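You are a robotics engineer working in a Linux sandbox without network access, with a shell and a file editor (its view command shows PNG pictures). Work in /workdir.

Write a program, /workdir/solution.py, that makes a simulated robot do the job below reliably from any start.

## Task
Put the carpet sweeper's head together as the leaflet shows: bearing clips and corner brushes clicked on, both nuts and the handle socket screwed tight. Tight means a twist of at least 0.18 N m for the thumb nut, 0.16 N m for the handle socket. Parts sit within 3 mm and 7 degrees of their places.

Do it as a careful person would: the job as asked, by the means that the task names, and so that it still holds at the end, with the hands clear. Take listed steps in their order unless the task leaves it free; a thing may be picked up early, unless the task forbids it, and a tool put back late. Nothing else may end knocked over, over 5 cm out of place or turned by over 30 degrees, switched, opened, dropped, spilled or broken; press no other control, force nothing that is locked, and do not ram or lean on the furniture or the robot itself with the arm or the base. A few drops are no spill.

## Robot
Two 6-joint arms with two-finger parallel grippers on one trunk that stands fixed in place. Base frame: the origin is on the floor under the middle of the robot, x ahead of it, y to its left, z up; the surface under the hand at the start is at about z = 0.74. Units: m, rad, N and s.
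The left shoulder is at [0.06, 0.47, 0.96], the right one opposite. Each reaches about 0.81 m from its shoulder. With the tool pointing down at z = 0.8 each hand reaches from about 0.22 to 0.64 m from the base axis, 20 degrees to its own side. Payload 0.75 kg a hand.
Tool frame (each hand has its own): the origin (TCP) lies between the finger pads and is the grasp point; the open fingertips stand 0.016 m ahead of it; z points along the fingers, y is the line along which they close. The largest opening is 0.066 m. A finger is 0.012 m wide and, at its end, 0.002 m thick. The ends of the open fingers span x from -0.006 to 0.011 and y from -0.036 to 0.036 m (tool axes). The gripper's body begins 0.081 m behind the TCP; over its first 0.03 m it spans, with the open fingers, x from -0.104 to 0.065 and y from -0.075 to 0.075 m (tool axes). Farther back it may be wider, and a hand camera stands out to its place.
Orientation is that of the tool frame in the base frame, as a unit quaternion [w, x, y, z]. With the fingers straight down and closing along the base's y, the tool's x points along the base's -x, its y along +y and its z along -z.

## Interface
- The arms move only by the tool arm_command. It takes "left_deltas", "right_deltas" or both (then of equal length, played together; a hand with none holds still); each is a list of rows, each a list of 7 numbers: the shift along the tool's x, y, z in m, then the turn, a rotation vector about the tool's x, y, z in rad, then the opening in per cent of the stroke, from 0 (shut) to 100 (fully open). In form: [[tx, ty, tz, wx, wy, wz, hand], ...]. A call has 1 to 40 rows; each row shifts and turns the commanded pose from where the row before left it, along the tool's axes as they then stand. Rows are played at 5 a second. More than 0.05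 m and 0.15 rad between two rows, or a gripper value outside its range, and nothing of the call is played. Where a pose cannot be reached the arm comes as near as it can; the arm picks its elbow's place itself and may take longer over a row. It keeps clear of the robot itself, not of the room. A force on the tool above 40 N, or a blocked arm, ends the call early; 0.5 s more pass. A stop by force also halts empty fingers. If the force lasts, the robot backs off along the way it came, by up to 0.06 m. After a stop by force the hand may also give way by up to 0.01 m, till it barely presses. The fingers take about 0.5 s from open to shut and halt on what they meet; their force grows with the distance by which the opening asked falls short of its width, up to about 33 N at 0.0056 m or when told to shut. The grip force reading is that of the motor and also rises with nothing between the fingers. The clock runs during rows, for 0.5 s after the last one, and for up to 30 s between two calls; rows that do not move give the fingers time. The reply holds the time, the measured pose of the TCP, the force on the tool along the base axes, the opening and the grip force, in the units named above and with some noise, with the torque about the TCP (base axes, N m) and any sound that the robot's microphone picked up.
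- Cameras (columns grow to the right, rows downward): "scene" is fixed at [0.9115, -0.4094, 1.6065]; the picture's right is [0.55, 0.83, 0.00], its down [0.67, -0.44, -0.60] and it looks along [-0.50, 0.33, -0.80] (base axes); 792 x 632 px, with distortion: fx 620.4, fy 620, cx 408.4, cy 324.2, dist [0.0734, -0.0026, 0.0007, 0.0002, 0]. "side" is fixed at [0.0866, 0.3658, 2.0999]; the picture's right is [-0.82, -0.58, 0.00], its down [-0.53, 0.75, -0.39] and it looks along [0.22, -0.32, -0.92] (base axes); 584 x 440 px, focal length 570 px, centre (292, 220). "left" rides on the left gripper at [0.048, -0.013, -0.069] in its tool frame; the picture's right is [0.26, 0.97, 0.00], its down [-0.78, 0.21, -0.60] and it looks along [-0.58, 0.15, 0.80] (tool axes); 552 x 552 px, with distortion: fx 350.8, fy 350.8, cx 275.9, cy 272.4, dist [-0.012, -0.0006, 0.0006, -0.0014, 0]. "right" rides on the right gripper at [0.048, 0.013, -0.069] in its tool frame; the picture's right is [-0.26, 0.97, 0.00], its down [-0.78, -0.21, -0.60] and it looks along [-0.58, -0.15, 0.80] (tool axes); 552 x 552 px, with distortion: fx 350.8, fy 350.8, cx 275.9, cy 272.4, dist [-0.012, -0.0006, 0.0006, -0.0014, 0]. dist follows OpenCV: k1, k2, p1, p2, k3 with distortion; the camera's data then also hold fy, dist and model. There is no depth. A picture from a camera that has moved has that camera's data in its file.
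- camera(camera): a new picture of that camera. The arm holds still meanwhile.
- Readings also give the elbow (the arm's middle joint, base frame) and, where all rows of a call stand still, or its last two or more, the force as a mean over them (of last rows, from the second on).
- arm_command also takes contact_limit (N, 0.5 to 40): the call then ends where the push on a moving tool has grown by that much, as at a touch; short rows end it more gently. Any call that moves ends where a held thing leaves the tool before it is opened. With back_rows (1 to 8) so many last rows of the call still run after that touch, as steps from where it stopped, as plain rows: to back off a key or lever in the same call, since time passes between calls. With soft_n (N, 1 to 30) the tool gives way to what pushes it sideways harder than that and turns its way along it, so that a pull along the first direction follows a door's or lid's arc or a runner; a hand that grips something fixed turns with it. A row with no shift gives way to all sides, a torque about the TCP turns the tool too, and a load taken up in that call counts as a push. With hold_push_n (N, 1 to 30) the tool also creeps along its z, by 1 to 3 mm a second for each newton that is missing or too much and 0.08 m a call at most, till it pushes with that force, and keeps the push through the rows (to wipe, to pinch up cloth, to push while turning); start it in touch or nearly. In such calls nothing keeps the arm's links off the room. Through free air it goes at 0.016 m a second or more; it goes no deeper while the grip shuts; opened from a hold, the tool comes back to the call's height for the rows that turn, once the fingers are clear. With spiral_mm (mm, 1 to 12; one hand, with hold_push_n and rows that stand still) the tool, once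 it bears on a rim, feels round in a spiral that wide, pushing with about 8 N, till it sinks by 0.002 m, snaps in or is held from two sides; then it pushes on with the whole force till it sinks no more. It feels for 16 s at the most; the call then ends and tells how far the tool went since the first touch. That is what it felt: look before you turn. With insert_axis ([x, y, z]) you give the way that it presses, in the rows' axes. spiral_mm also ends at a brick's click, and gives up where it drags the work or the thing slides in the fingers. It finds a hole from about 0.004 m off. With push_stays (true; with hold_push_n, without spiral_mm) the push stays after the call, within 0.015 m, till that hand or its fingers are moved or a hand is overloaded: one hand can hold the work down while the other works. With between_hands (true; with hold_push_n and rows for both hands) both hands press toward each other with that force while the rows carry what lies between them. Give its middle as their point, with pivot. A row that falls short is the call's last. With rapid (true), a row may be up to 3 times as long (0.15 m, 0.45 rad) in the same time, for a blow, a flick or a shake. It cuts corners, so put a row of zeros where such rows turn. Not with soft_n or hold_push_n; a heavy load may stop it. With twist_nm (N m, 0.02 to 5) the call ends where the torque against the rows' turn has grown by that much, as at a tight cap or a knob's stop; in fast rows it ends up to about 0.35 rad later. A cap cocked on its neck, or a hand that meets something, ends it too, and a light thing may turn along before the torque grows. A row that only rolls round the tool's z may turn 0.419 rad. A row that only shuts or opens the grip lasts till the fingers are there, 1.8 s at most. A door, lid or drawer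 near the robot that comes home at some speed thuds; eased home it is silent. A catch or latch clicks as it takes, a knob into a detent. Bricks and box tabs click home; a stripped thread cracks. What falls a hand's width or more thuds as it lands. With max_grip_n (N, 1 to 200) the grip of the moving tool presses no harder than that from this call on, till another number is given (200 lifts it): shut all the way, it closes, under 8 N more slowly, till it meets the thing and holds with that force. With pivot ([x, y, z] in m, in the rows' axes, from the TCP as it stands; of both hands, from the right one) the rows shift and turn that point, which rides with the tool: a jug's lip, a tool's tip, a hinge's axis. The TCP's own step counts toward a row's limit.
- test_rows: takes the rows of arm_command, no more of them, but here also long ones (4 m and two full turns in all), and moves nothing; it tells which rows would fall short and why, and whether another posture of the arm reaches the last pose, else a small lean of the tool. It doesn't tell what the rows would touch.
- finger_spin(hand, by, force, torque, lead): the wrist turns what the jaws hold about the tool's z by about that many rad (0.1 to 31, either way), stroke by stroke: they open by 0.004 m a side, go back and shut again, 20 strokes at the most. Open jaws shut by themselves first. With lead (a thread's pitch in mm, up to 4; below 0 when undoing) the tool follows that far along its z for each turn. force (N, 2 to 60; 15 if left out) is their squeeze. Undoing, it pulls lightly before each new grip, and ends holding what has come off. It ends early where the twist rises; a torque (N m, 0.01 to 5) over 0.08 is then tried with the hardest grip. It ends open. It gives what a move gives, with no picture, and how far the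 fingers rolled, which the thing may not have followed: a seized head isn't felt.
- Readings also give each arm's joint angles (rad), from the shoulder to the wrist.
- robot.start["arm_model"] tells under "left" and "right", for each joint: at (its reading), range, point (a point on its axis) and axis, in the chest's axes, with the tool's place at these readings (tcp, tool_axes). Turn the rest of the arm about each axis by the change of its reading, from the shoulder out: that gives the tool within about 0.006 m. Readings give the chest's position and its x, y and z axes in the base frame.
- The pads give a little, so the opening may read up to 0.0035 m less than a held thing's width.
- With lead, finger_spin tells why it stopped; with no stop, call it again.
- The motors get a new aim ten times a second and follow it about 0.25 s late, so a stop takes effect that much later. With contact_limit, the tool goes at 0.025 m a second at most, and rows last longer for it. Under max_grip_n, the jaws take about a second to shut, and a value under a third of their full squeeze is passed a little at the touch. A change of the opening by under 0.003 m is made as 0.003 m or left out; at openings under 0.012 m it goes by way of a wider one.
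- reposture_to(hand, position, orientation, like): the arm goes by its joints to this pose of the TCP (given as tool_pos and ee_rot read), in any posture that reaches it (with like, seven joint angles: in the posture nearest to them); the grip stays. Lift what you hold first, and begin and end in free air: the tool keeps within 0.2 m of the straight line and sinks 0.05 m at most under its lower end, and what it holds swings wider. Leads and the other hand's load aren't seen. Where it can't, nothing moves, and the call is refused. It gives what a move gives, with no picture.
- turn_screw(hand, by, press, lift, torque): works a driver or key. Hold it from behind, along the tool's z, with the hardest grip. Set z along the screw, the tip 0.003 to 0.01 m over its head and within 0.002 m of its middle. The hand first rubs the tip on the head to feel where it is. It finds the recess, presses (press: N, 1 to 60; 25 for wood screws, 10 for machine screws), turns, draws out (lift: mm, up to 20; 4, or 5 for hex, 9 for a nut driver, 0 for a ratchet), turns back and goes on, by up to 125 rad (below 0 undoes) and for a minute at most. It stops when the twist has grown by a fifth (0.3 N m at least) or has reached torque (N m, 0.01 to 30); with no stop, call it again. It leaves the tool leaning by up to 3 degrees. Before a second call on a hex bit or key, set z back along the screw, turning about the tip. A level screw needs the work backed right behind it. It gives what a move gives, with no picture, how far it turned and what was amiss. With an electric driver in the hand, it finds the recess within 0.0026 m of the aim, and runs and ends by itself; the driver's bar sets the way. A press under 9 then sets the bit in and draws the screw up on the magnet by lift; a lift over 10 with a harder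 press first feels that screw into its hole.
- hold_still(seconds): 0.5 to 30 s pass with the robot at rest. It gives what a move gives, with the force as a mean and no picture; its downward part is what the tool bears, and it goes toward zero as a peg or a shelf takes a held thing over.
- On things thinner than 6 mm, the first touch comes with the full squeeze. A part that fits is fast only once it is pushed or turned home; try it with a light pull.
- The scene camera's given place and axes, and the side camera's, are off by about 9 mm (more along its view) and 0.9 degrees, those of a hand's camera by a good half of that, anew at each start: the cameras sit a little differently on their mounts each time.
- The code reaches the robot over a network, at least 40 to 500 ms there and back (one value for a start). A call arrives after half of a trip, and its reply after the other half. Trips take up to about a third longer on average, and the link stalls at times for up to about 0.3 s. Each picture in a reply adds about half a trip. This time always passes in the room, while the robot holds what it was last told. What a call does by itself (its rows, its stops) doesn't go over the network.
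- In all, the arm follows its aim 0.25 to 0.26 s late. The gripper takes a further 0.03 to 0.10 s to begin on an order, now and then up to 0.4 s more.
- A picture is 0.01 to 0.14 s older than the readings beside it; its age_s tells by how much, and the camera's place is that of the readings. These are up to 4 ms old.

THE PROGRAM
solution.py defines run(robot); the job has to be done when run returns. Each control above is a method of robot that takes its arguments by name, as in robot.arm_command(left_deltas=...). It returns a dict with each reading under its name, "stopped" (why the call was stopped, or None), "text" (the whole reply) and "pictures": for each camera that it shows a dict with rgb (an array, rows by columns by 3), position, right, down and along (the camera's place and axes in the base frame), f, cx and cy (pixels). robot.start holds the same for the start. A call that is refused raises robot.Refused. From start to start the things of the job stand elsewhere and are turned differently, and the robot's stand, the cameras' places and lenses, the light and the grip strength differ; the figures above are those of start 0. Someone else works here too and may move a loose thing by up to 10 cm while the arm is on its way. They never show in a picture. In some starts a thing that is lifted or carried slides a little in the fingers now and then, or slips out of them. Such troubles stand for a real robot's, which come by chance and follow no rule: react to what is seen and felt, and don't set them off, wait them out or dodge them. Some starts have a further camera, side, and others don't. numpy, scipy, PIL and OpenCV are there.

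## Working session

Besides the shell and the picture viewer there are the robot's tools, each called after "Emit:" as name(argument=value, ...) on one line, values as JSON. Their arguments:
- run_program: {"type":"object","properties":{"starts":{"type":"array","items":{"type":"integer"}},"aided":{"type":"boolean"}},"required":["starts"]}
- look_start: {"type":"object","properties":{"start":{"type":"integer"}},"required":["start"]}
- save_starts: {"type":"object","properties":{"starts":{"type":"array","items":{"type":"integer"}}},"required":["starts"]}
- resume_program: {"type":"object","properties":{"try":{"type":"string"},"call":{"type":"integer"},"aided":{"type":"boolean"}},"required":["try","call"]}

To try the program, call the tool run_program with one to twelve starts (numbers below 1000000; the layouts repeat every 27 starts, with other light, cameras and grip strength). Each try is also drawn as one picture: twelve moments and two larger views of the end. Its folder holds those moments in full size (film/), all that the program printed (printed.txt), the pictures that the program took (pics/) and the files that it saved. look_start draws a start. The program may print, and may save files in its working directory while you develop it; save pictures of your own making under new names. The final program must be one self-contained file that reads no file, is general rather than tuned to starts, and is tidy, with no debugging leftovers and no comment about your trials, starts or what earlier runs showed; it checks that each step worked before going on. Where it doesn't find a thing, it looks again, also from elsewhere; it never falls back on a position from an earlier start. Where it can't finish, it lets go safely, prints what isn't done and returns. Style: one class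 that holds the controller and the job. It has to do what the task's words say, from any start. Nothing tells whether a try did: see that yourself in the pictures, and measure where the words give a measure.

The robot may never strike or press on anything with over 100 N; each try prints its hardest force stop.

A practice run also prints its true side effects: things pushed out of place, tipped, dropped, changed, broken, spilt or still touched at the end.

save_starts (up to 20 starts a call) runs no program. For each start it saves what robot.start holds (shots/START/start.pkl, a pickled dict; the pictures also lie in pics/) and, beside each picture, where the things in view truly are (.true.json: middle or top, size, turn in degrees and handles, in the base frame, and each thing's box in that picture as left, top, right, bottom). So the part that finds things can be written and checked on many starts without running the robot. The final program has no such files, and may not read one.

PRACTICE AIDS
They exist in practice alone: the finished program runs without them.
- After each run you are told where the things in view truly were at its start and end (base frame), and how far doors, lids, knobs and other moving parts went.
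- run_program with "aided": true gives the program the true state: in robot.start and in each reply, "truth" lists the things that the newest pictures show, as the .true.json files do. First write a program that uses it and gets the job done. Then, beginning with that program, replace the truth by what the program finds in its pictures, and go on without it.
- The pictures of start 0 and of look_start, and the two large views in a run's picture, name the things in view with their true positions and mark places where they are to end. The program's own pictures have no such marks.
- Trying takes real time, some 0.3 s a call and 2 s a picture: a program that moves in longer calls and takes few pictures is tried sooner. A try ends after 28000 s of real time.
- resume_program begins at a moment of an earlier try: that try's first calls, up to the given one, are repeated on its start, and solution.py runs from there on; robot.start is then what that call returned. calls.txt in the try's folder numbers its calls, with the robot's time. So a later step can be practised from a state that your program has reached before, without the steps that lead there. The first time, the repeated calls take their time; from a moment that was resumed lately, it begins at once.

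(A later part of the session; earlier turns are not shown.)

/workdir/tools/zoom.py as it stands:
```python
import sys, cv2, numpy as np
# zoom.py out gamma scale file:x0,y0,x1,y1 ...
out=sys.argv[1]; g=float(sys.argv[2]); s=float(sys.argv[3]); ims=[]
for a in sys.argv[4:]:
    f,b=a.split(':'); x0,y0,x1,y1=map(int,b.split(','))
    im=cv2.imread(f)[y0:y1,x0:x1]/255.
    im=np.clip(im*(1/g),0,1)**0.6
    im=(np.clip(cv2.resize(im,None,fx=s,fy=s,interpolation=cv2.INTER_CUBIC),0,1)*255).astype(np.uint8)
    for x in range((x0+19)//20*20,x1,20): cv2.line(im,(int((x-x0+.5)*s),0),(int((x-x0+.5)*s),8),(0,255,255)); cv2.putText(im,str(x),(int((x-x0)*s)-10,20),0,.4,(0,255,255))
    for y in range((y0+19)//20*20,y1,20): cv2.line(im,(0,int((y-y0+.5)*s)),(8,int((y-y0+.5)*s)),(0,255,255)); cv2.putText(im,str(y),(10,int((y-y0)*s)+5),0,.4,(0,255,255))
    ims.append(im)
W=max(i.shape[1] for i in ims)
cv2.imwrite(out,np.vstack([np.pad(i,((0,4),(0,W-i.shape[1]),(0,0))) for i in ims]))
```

View /workdir/v/a.png

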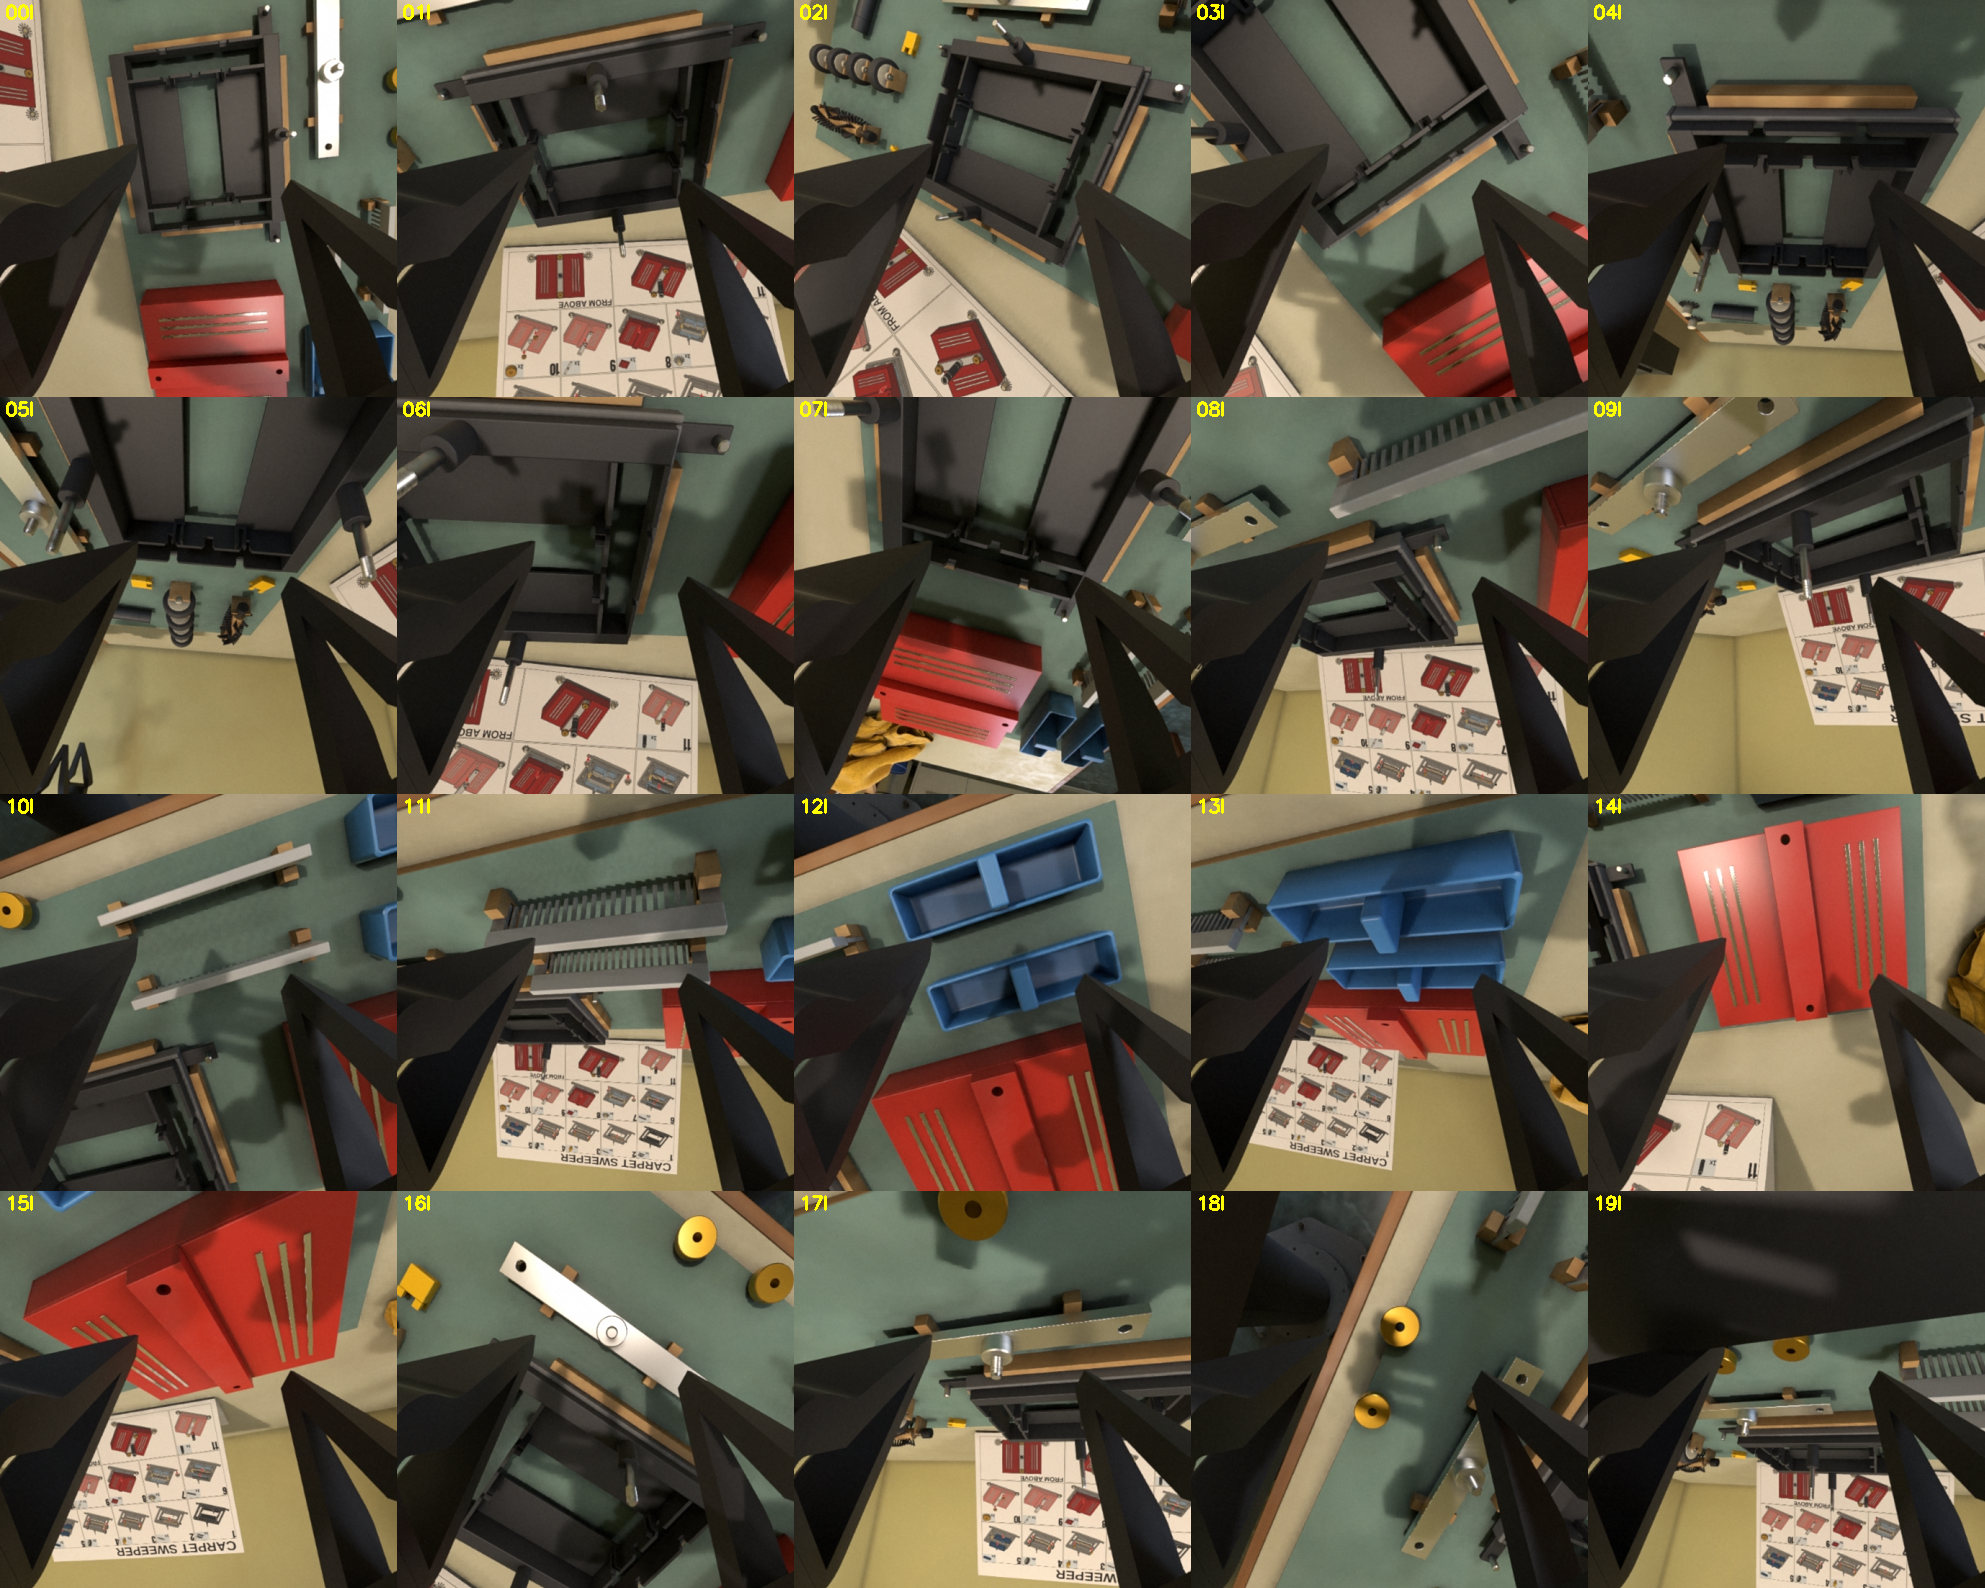

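View /workdir/v/b.png

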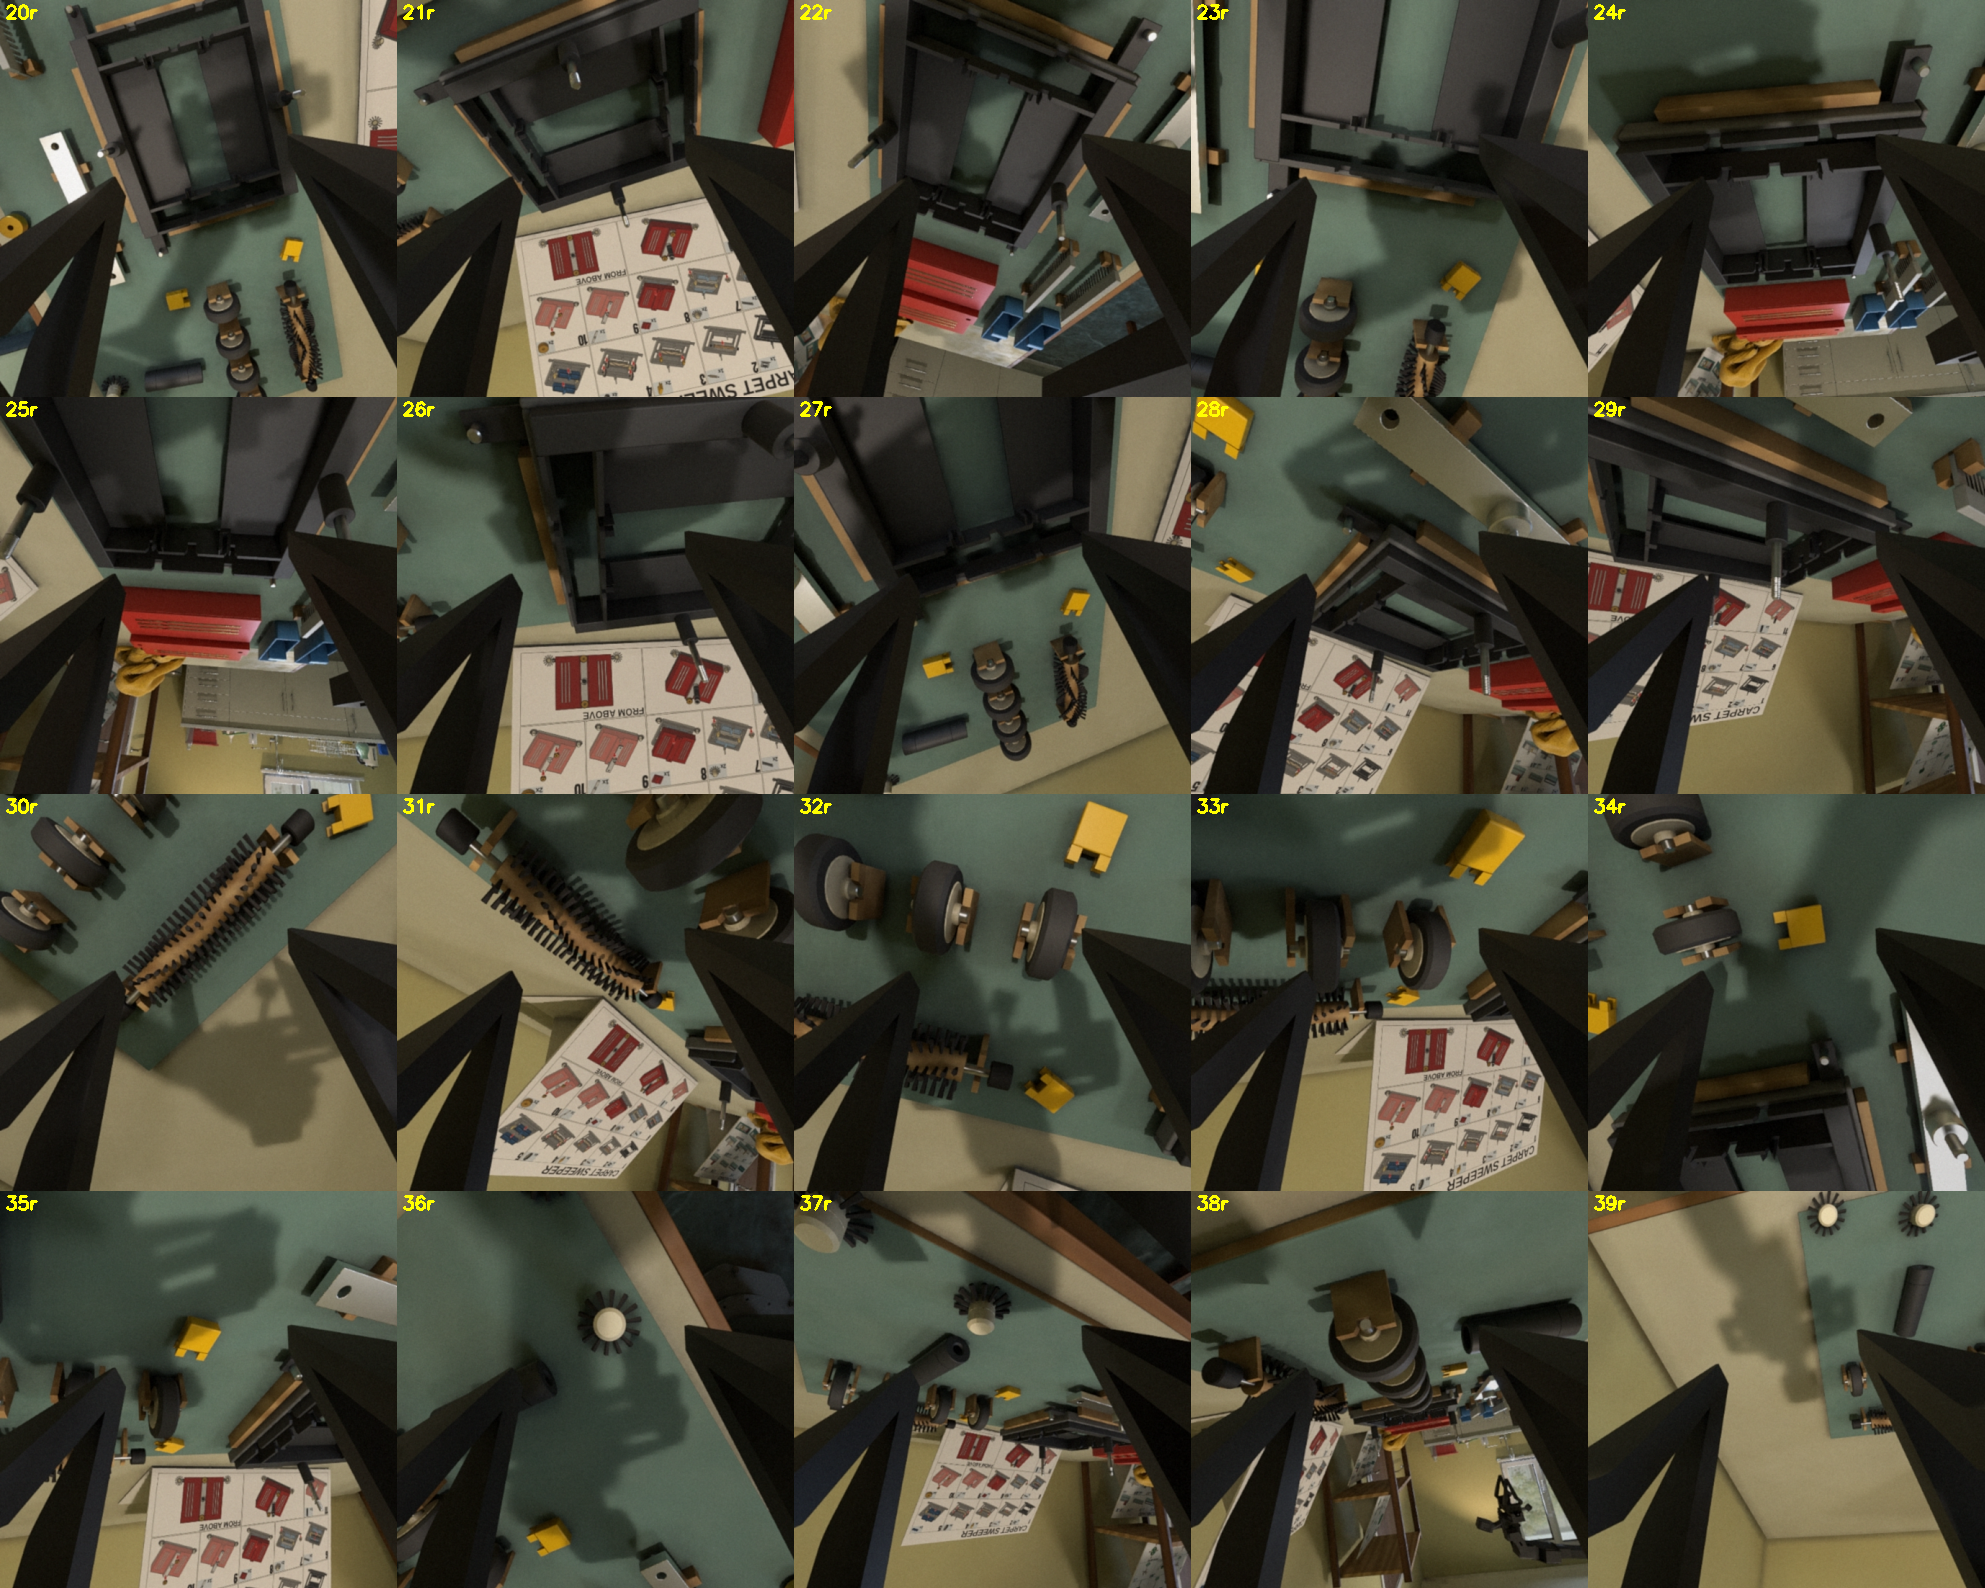

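```bash
cd /workdir; ls runs/003_start0 runs/004_start0 runs/004_start0/pics runs/003_start0/pics; tail -30 runs/004_start0/printed.txt; cat runs/006_start3/printed.txt; cat shots/3/pics/000_scene.true.json | head -60
```

```text
runs/003_start0:
calls.txt
film
film.png
pics
printed.txt
solution.py

runs/003_start0/pics:
000_left.json
000_left.png
000_right.json
000_right.png
000_scene.json
000_scene.png
000_side.json
000_side.png
003_right.json
003_right.png

runs/004_start0:
calls.txt
film
film.png
log.pkl
pics
printed.txt
solution.py

runs/004_start0/pics:
000_left.json
000_left.png
000_right.json
000_right.png
000_scene.json
000_scene.png
000_side.json
000_side.png
003_right.json
003_right.png
006_right.json
006_right.png
008_right.json
008_right.png
010_right.json
010_right.png
013_right.json
013_right.png
015_right.json
015_right.png
017_right.json
017_right.png
020_right.json
020_right.png
022_right.json
022_right.png
024_right.json
024_right.png
right_force: [-0.4, 1.0, -0.6]
right_moment: [-0.01, -0.13, -0.04]
right_width: 0.066
right_gripper_force: 0.0
right_joint angles: [0.415, 0.195, 0.0, 1.414, 0.003, 1.545, 0.414]
right_elbow: [0.167, -0.423, 1.243]
left joints allow a turn about the tool's z of: [3.491, -2.443]
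chest position: [-0.0001, -0.0, 0.9599]
chest axes: [[1.0, 0.0, 0.0], [0.0, 1.0, 0.0], [0.0, 0.0, 1.0]]
right cmd [ 0.55 -0.12  1.02] err [ 0.002  -0.0002  0.0057] [ 0.41 -0.34  0.31] None [] 4.9 1.369426965713501
pic right ['stopped', 'text', 'taken', 'truth', 'pictures'] 0.5901563167572021
taken
right cmd [ 0.66 -0.16  0.98] err [-0.1023  0.0399  0.0452] [ 0.57 -3.68  0.09] None [] 6.1 0.7565677165985107
pic right ['stopped', 'text', 'taken', 'truth', 'pictures'] 0.48897409439086914
right cmd [ 0.66 -0.05  0.98] err [-0.1024 -0.071   0.0394] [ 0.13 -2.96 -0.1 ] None [] 7.2 0.5438785552978516
pic right ['stopped', 'text', 'taken', 'truth', 'pictures'] 0.496295690536499
right cmd [0.66 0.04 0.98] err [-0.1032 -0.1597  0.0392] [ 0.24 -2.98 -0.08] None [] 8.3 0.5363655090332031
pic right ['stopped', 'text', 'taken', 'truth', 'pictures'] 0.5235061645507812
right cmd [ 0.5  -0.08  0.92] err [-0.1004 -0.158   0.0194] [-0.44 -2.71  0.18] None [] 11.1 1.4433963298797607
pic right ['stopped', 'text', 'taken', 'truth', 'pictures'] 0.7235410213470459
right cmd [ 0.52 -0.15  0.86] err [-0.1005 -0.1582  0.0224] [-0.23 -1.83  0.23] None [] 12.9 0.9641673564910889
pic right ['stopped', 'text', 'taken', 'truth', 'pictures'] 0.49528026580810547
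right cmd [ 0.52 -0.    0.86] err [-0.0997 -0.1614  0.0318] [ 0.23 -3.21  0.23] None [] 15.2 1.2156846523284912
pic right ['stopped', 'text', 'taken', 'truth', 'pictures'] 0.5464825630187988
right cmd [ 0.42 -0.22  0.84] err [-0.0977 -0.1574  0.0211] [-0.11 -2.52  0.  ] None [] 18.0 1.5401332378387451
pic right ['stopped', 'text', 'taken', 'truth', 'pictures'] 0.7402300834655762
right cmd [ 0.52 -0.3   0.86] err [-0.1001 -0.1574  0.0317] [ 0.46 -3.44  0.  ] None [] 20.1 1.0905735492706299
pic right ['stopped', 'text', 'taken', 'truth', 'pictures'] 0.49237513542175293
right cmd [ 0.52 -0.3   0.96] err [-0.1047 -0.1583  0.019 ] [ 0.34 -1.6   0.11] None [] 22.0 1.005983591079712
pic right ['stopped', 'text', 'taken', 'truth', 'pictures'] 2.88748836517334
right t 4.4 at [ 0.4264 -0.107   0.8744] err [1.0231 2.5127 6.6506] [ 0.31 -0.44  0.48] F [2.1, 0.7, 3.3] w 0.0659  []
left t 6.4 at [0.4233 0.0256 0.8849] err [-1.7  0.6  4.9] [ 0.19  0.18 -0.13] F [-11.4, 13.5, -1.1] w 0.0659  []
left t 10.1 at [0.4258 0.0227 0.8196] err [ 0.8 -2.3  9.6] [-0.48 -0.31 -0.13] F [1.2, -1.8, 3.8] w 0.0659  []
left t 11.9 at [0.4296 0.0265 0.8182] err [4.6 1.5 8.2] [-0.09 -0.58  0.23] F [-5.6, 8.9, 4.1] w 0.0134  []
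left t 13.4 at [0.4288 0.0268 0.8186] err [3.8 1.8 0.6] [ 0.21 -0.44  0.23] F [-8.0, 12.5, -2.1] w 0.0134  []
left t 14.9 at [0.4287 0.0277 0.8203] err [ 3.7  2.7 -5.7] [ 0.5  -0.3   0.23] F [-4.5, 7.2, -6.4] w 0.0134  []
left t 16.5 at [0.4282 0.0286 0.8232] err [  3.2   3.6 -10.8] [ 0.72 -0.02  0.34] F [-0.6, 4.1, -6.7] w 0.0134  []
left t 18.1 at [0.4292 0.0259 0.8181] err [4.2 0.9 8.1] [ 0.06 -0.51  0.23] F [5.0, -4.0, 9.3] w 0.0134  []
left t 19.7 at [0.4274 0.0247 0.8155] err [ 2.4 -0.3  5.5] [-0.44 -0.21 -0.13] F [2.9, -3.7, 3.7] w 0.0659  []
left t 21.7 at [0.424  0.0282 0.8691] err [ -1.    3.2 -20.9] [ 1.78  1.54 -0.13] F [0.5, -1.3, -5.2] w 0.0659  []
{"time_s": 0.0, "things": [{"name": "brush roller", "centre": [0.57, -0.285, 0.773], "size": [0.041, 0.041, 0.184], "yaw": 0.0, "tilt": 90, "foot_top_z": [0.749, 0.797], "box": [350, 177, 383, 232]}, {"name": "sweeper wheel", "centre": [0.48, -0.195, 0.773], "size": [0.046, 0.046, 0.029], "yaw": 0.0, "tilt": 90, "foot_top_z": [0.746, 0.8], "box": [388, 222, 412, 244]}, {"name": "sweeper wheel", "centre": [0.48, -0.253, 0.773], "size": [0.046, 0.046, 0.029], "yaw": 0.0, "tilt": 90, "foot_top_z": [0.746, 0.8], "box": [395, 206, 417, 227]}, {"name": "fluff pan", "centre": [0.372, 0.365, 0.771], "size": [0.137, 0.038, 0.046], "yaw": -90.0, "tilt": 0, "foot_top_z": [0.748, 0.794], "box": [359, 451, 412, 562]}, {"name": "brush comb", "centre": [0.365, 0.185, 0.771], "size": [0.138, 0.007, 0.04], "yaw": -90.0, "tilt": 0, "foot_top_z": [0.751, 0.791], "box": [408, 352, 430, 439]}, {"name": "sweeper wheel", "centre": [0.48, -0.311, 0.773], "size": [0.046, 0.046, 0.029], "yaw": 0.0, "tilt": 90, "foot_top_z": [0.746, 0.8], "box": [400, 191, 423, 211]}, {"name": "sweeper wheel", "centre": [0.48, -0.369, 0.773], "size": [0.046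, 0.046, 0.029], "yaw": 0.0, "tilt": 90, "foot_top_z": [0.746, 0.8], "box": [407, 176, 428, 196]}, {"name": "fluff pan", "centre": [0.302, 0.365, 0.771], "size": [0.137, 0.038, 0.046], "yaw": -90.0, "tilt": 0, "foot_top_z": [0.748, 0.794], "box": [416, 460, 463, 575]}, {"name": "brush comb", "centre": [0.305, 0.185, 0.771], "size": [0.138, 0.007, 0.04], "yaw": -90.0, "tilt": 0, "foot_top_z": [0.751, 0.791], "box": [450, 357, 468, 447]}, {"name": "sweeper hood", "centre": [0.52, 0.325, 0.772], "size": [0.209, 0.185, 0.049], "yaw": -90.0, "tilt": 0, "foot_top_z": [0.748, 0.797], "box": [186, 379, 374, 551]}, {"name": "handle yoke", "centre": [0.365, -0.035, 0.775], "size": [0.024, 0.184, 0.034], "yaw": 0.0, "tilt": 0, "foot_top_z": [0.758, 0.792], "box": [427, 266, 458, 340]}, {"name": "bearing clip", "centre": [0.426, -0.182, 0.752], "size": [0.009, 0.022, 0.028], "yaw": 175.0, "tilt": 90, "foot_top_z": [0.748, 0.757], "box": [416, 243, 433, 256]}, {"name": "corner brush", "centre": [0.295, -0.294, 0.759], "size": [0.038, 0.038, 0.022], "yaw": 25.0, "tilt": 0, "foot_top_z": [0.748, 0.77], "box": [488, 216, 507, 233]}, {"name": "thumb nut", "centre": [0.272, 0.041, 0.755], "size": [0.027, 0.026, 0.014], "yaw": -177.0, "tilt": 0, "foot_top_z": [0.748, 0.762], "box": [482, 334, 499, 349]}, {"name": "bearing clip", "centre": [0.587, -0.16, 0.752], "size": [0.009, 0.022, 0.028], "yaw": 63.0, "tilt": 90, "foot_top_z": [0.748, 0.757], "box": [334, 238, 352, 252]}, {"name": "corner brush", "centre": [0.277, -0.386, 0.759], "size": [0.038, 0.038, 0.022], "yaw": 114.0, "tilt": 0, "foot_top_z": [0.748, 0.77], "box": [502, 193, 520, 208]}]}
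```

```bash
cd /workdir; python3 - <<'E'
import cv2,numpy as np
im=cv2.imread('runs/005_start3/p/21r.png'); print(im.shape)
ims=[cv2.resize(cv2.rotate(cv2.imread(f)[250:552,100:552],cv2.ROTATE_180),None,fx=2.2,fy=2.2,interpolation=cv2.INTER_CUBIC) for f in ['runs/005_start3/p/21r.png','runs/005_start3/p/26r.png','runs/004_start0/pics/006_right.png','runs/004_start0/pics/010_right.png']]
cv2.imwrite('v/a.png',np.vstack([np.hstack(ims[:2]),np.hstack(ims[2:])]))
E
```

```text
(552, 552, 3)
```

View /workdir/v/a.png

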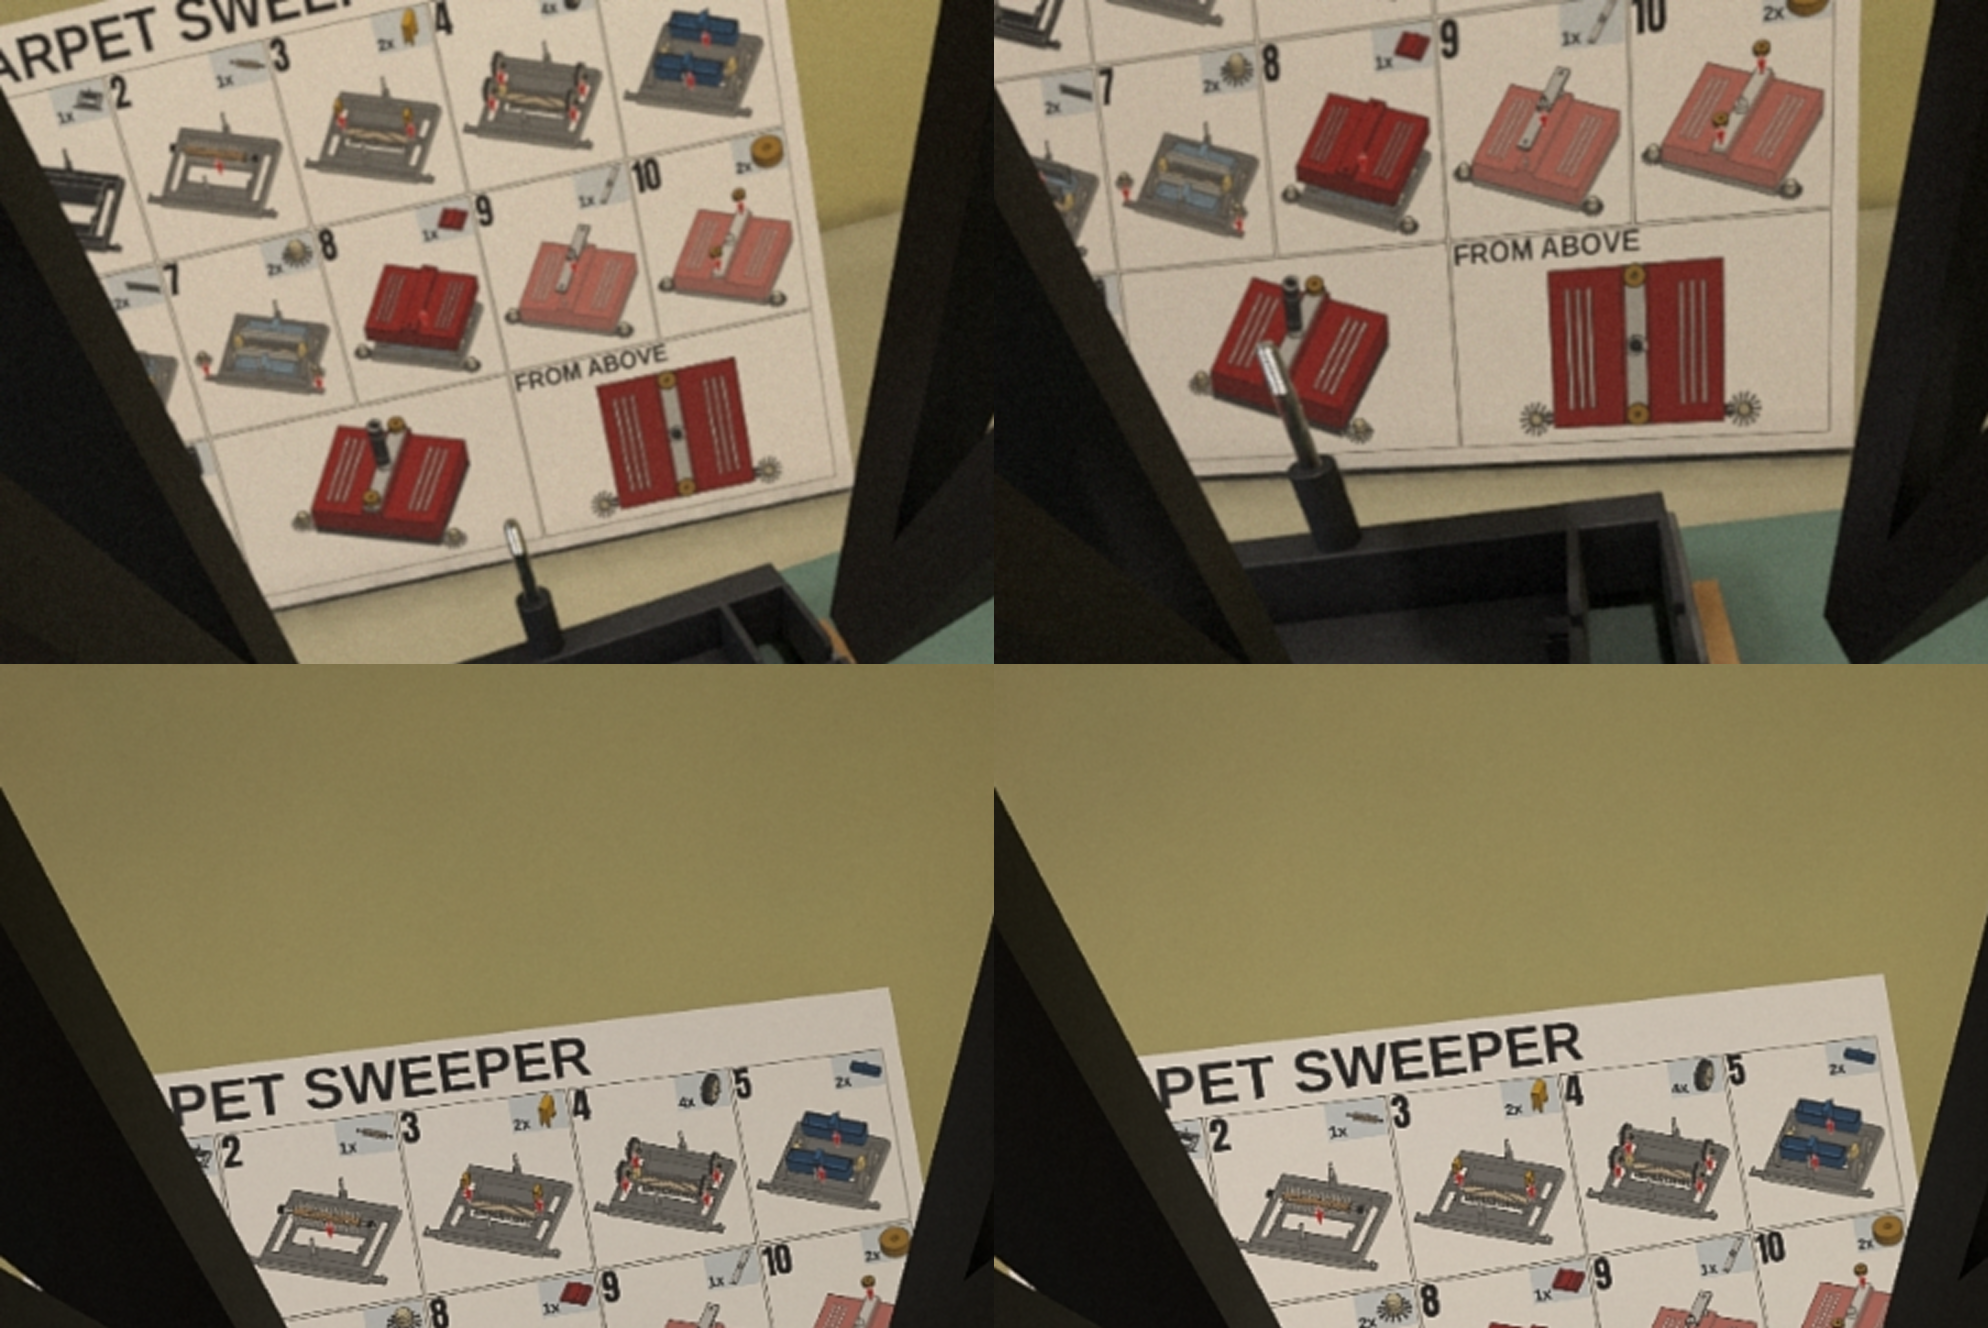

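```bash
cd /workdir; python3 tools/zoom.py v/a.png 0.55 3 runs/006_start3/p/02r.png:0,0,552,270 runs/006_start3/p/06r.png:0,0,552,270; python3 tools/zoom.py v/b.png 0.5 3 runs/005_start3/p/09l.png:0,0,552,270 runs/005_start3/p/28r.png:0,80,552,350
```

```text
(no output)
```

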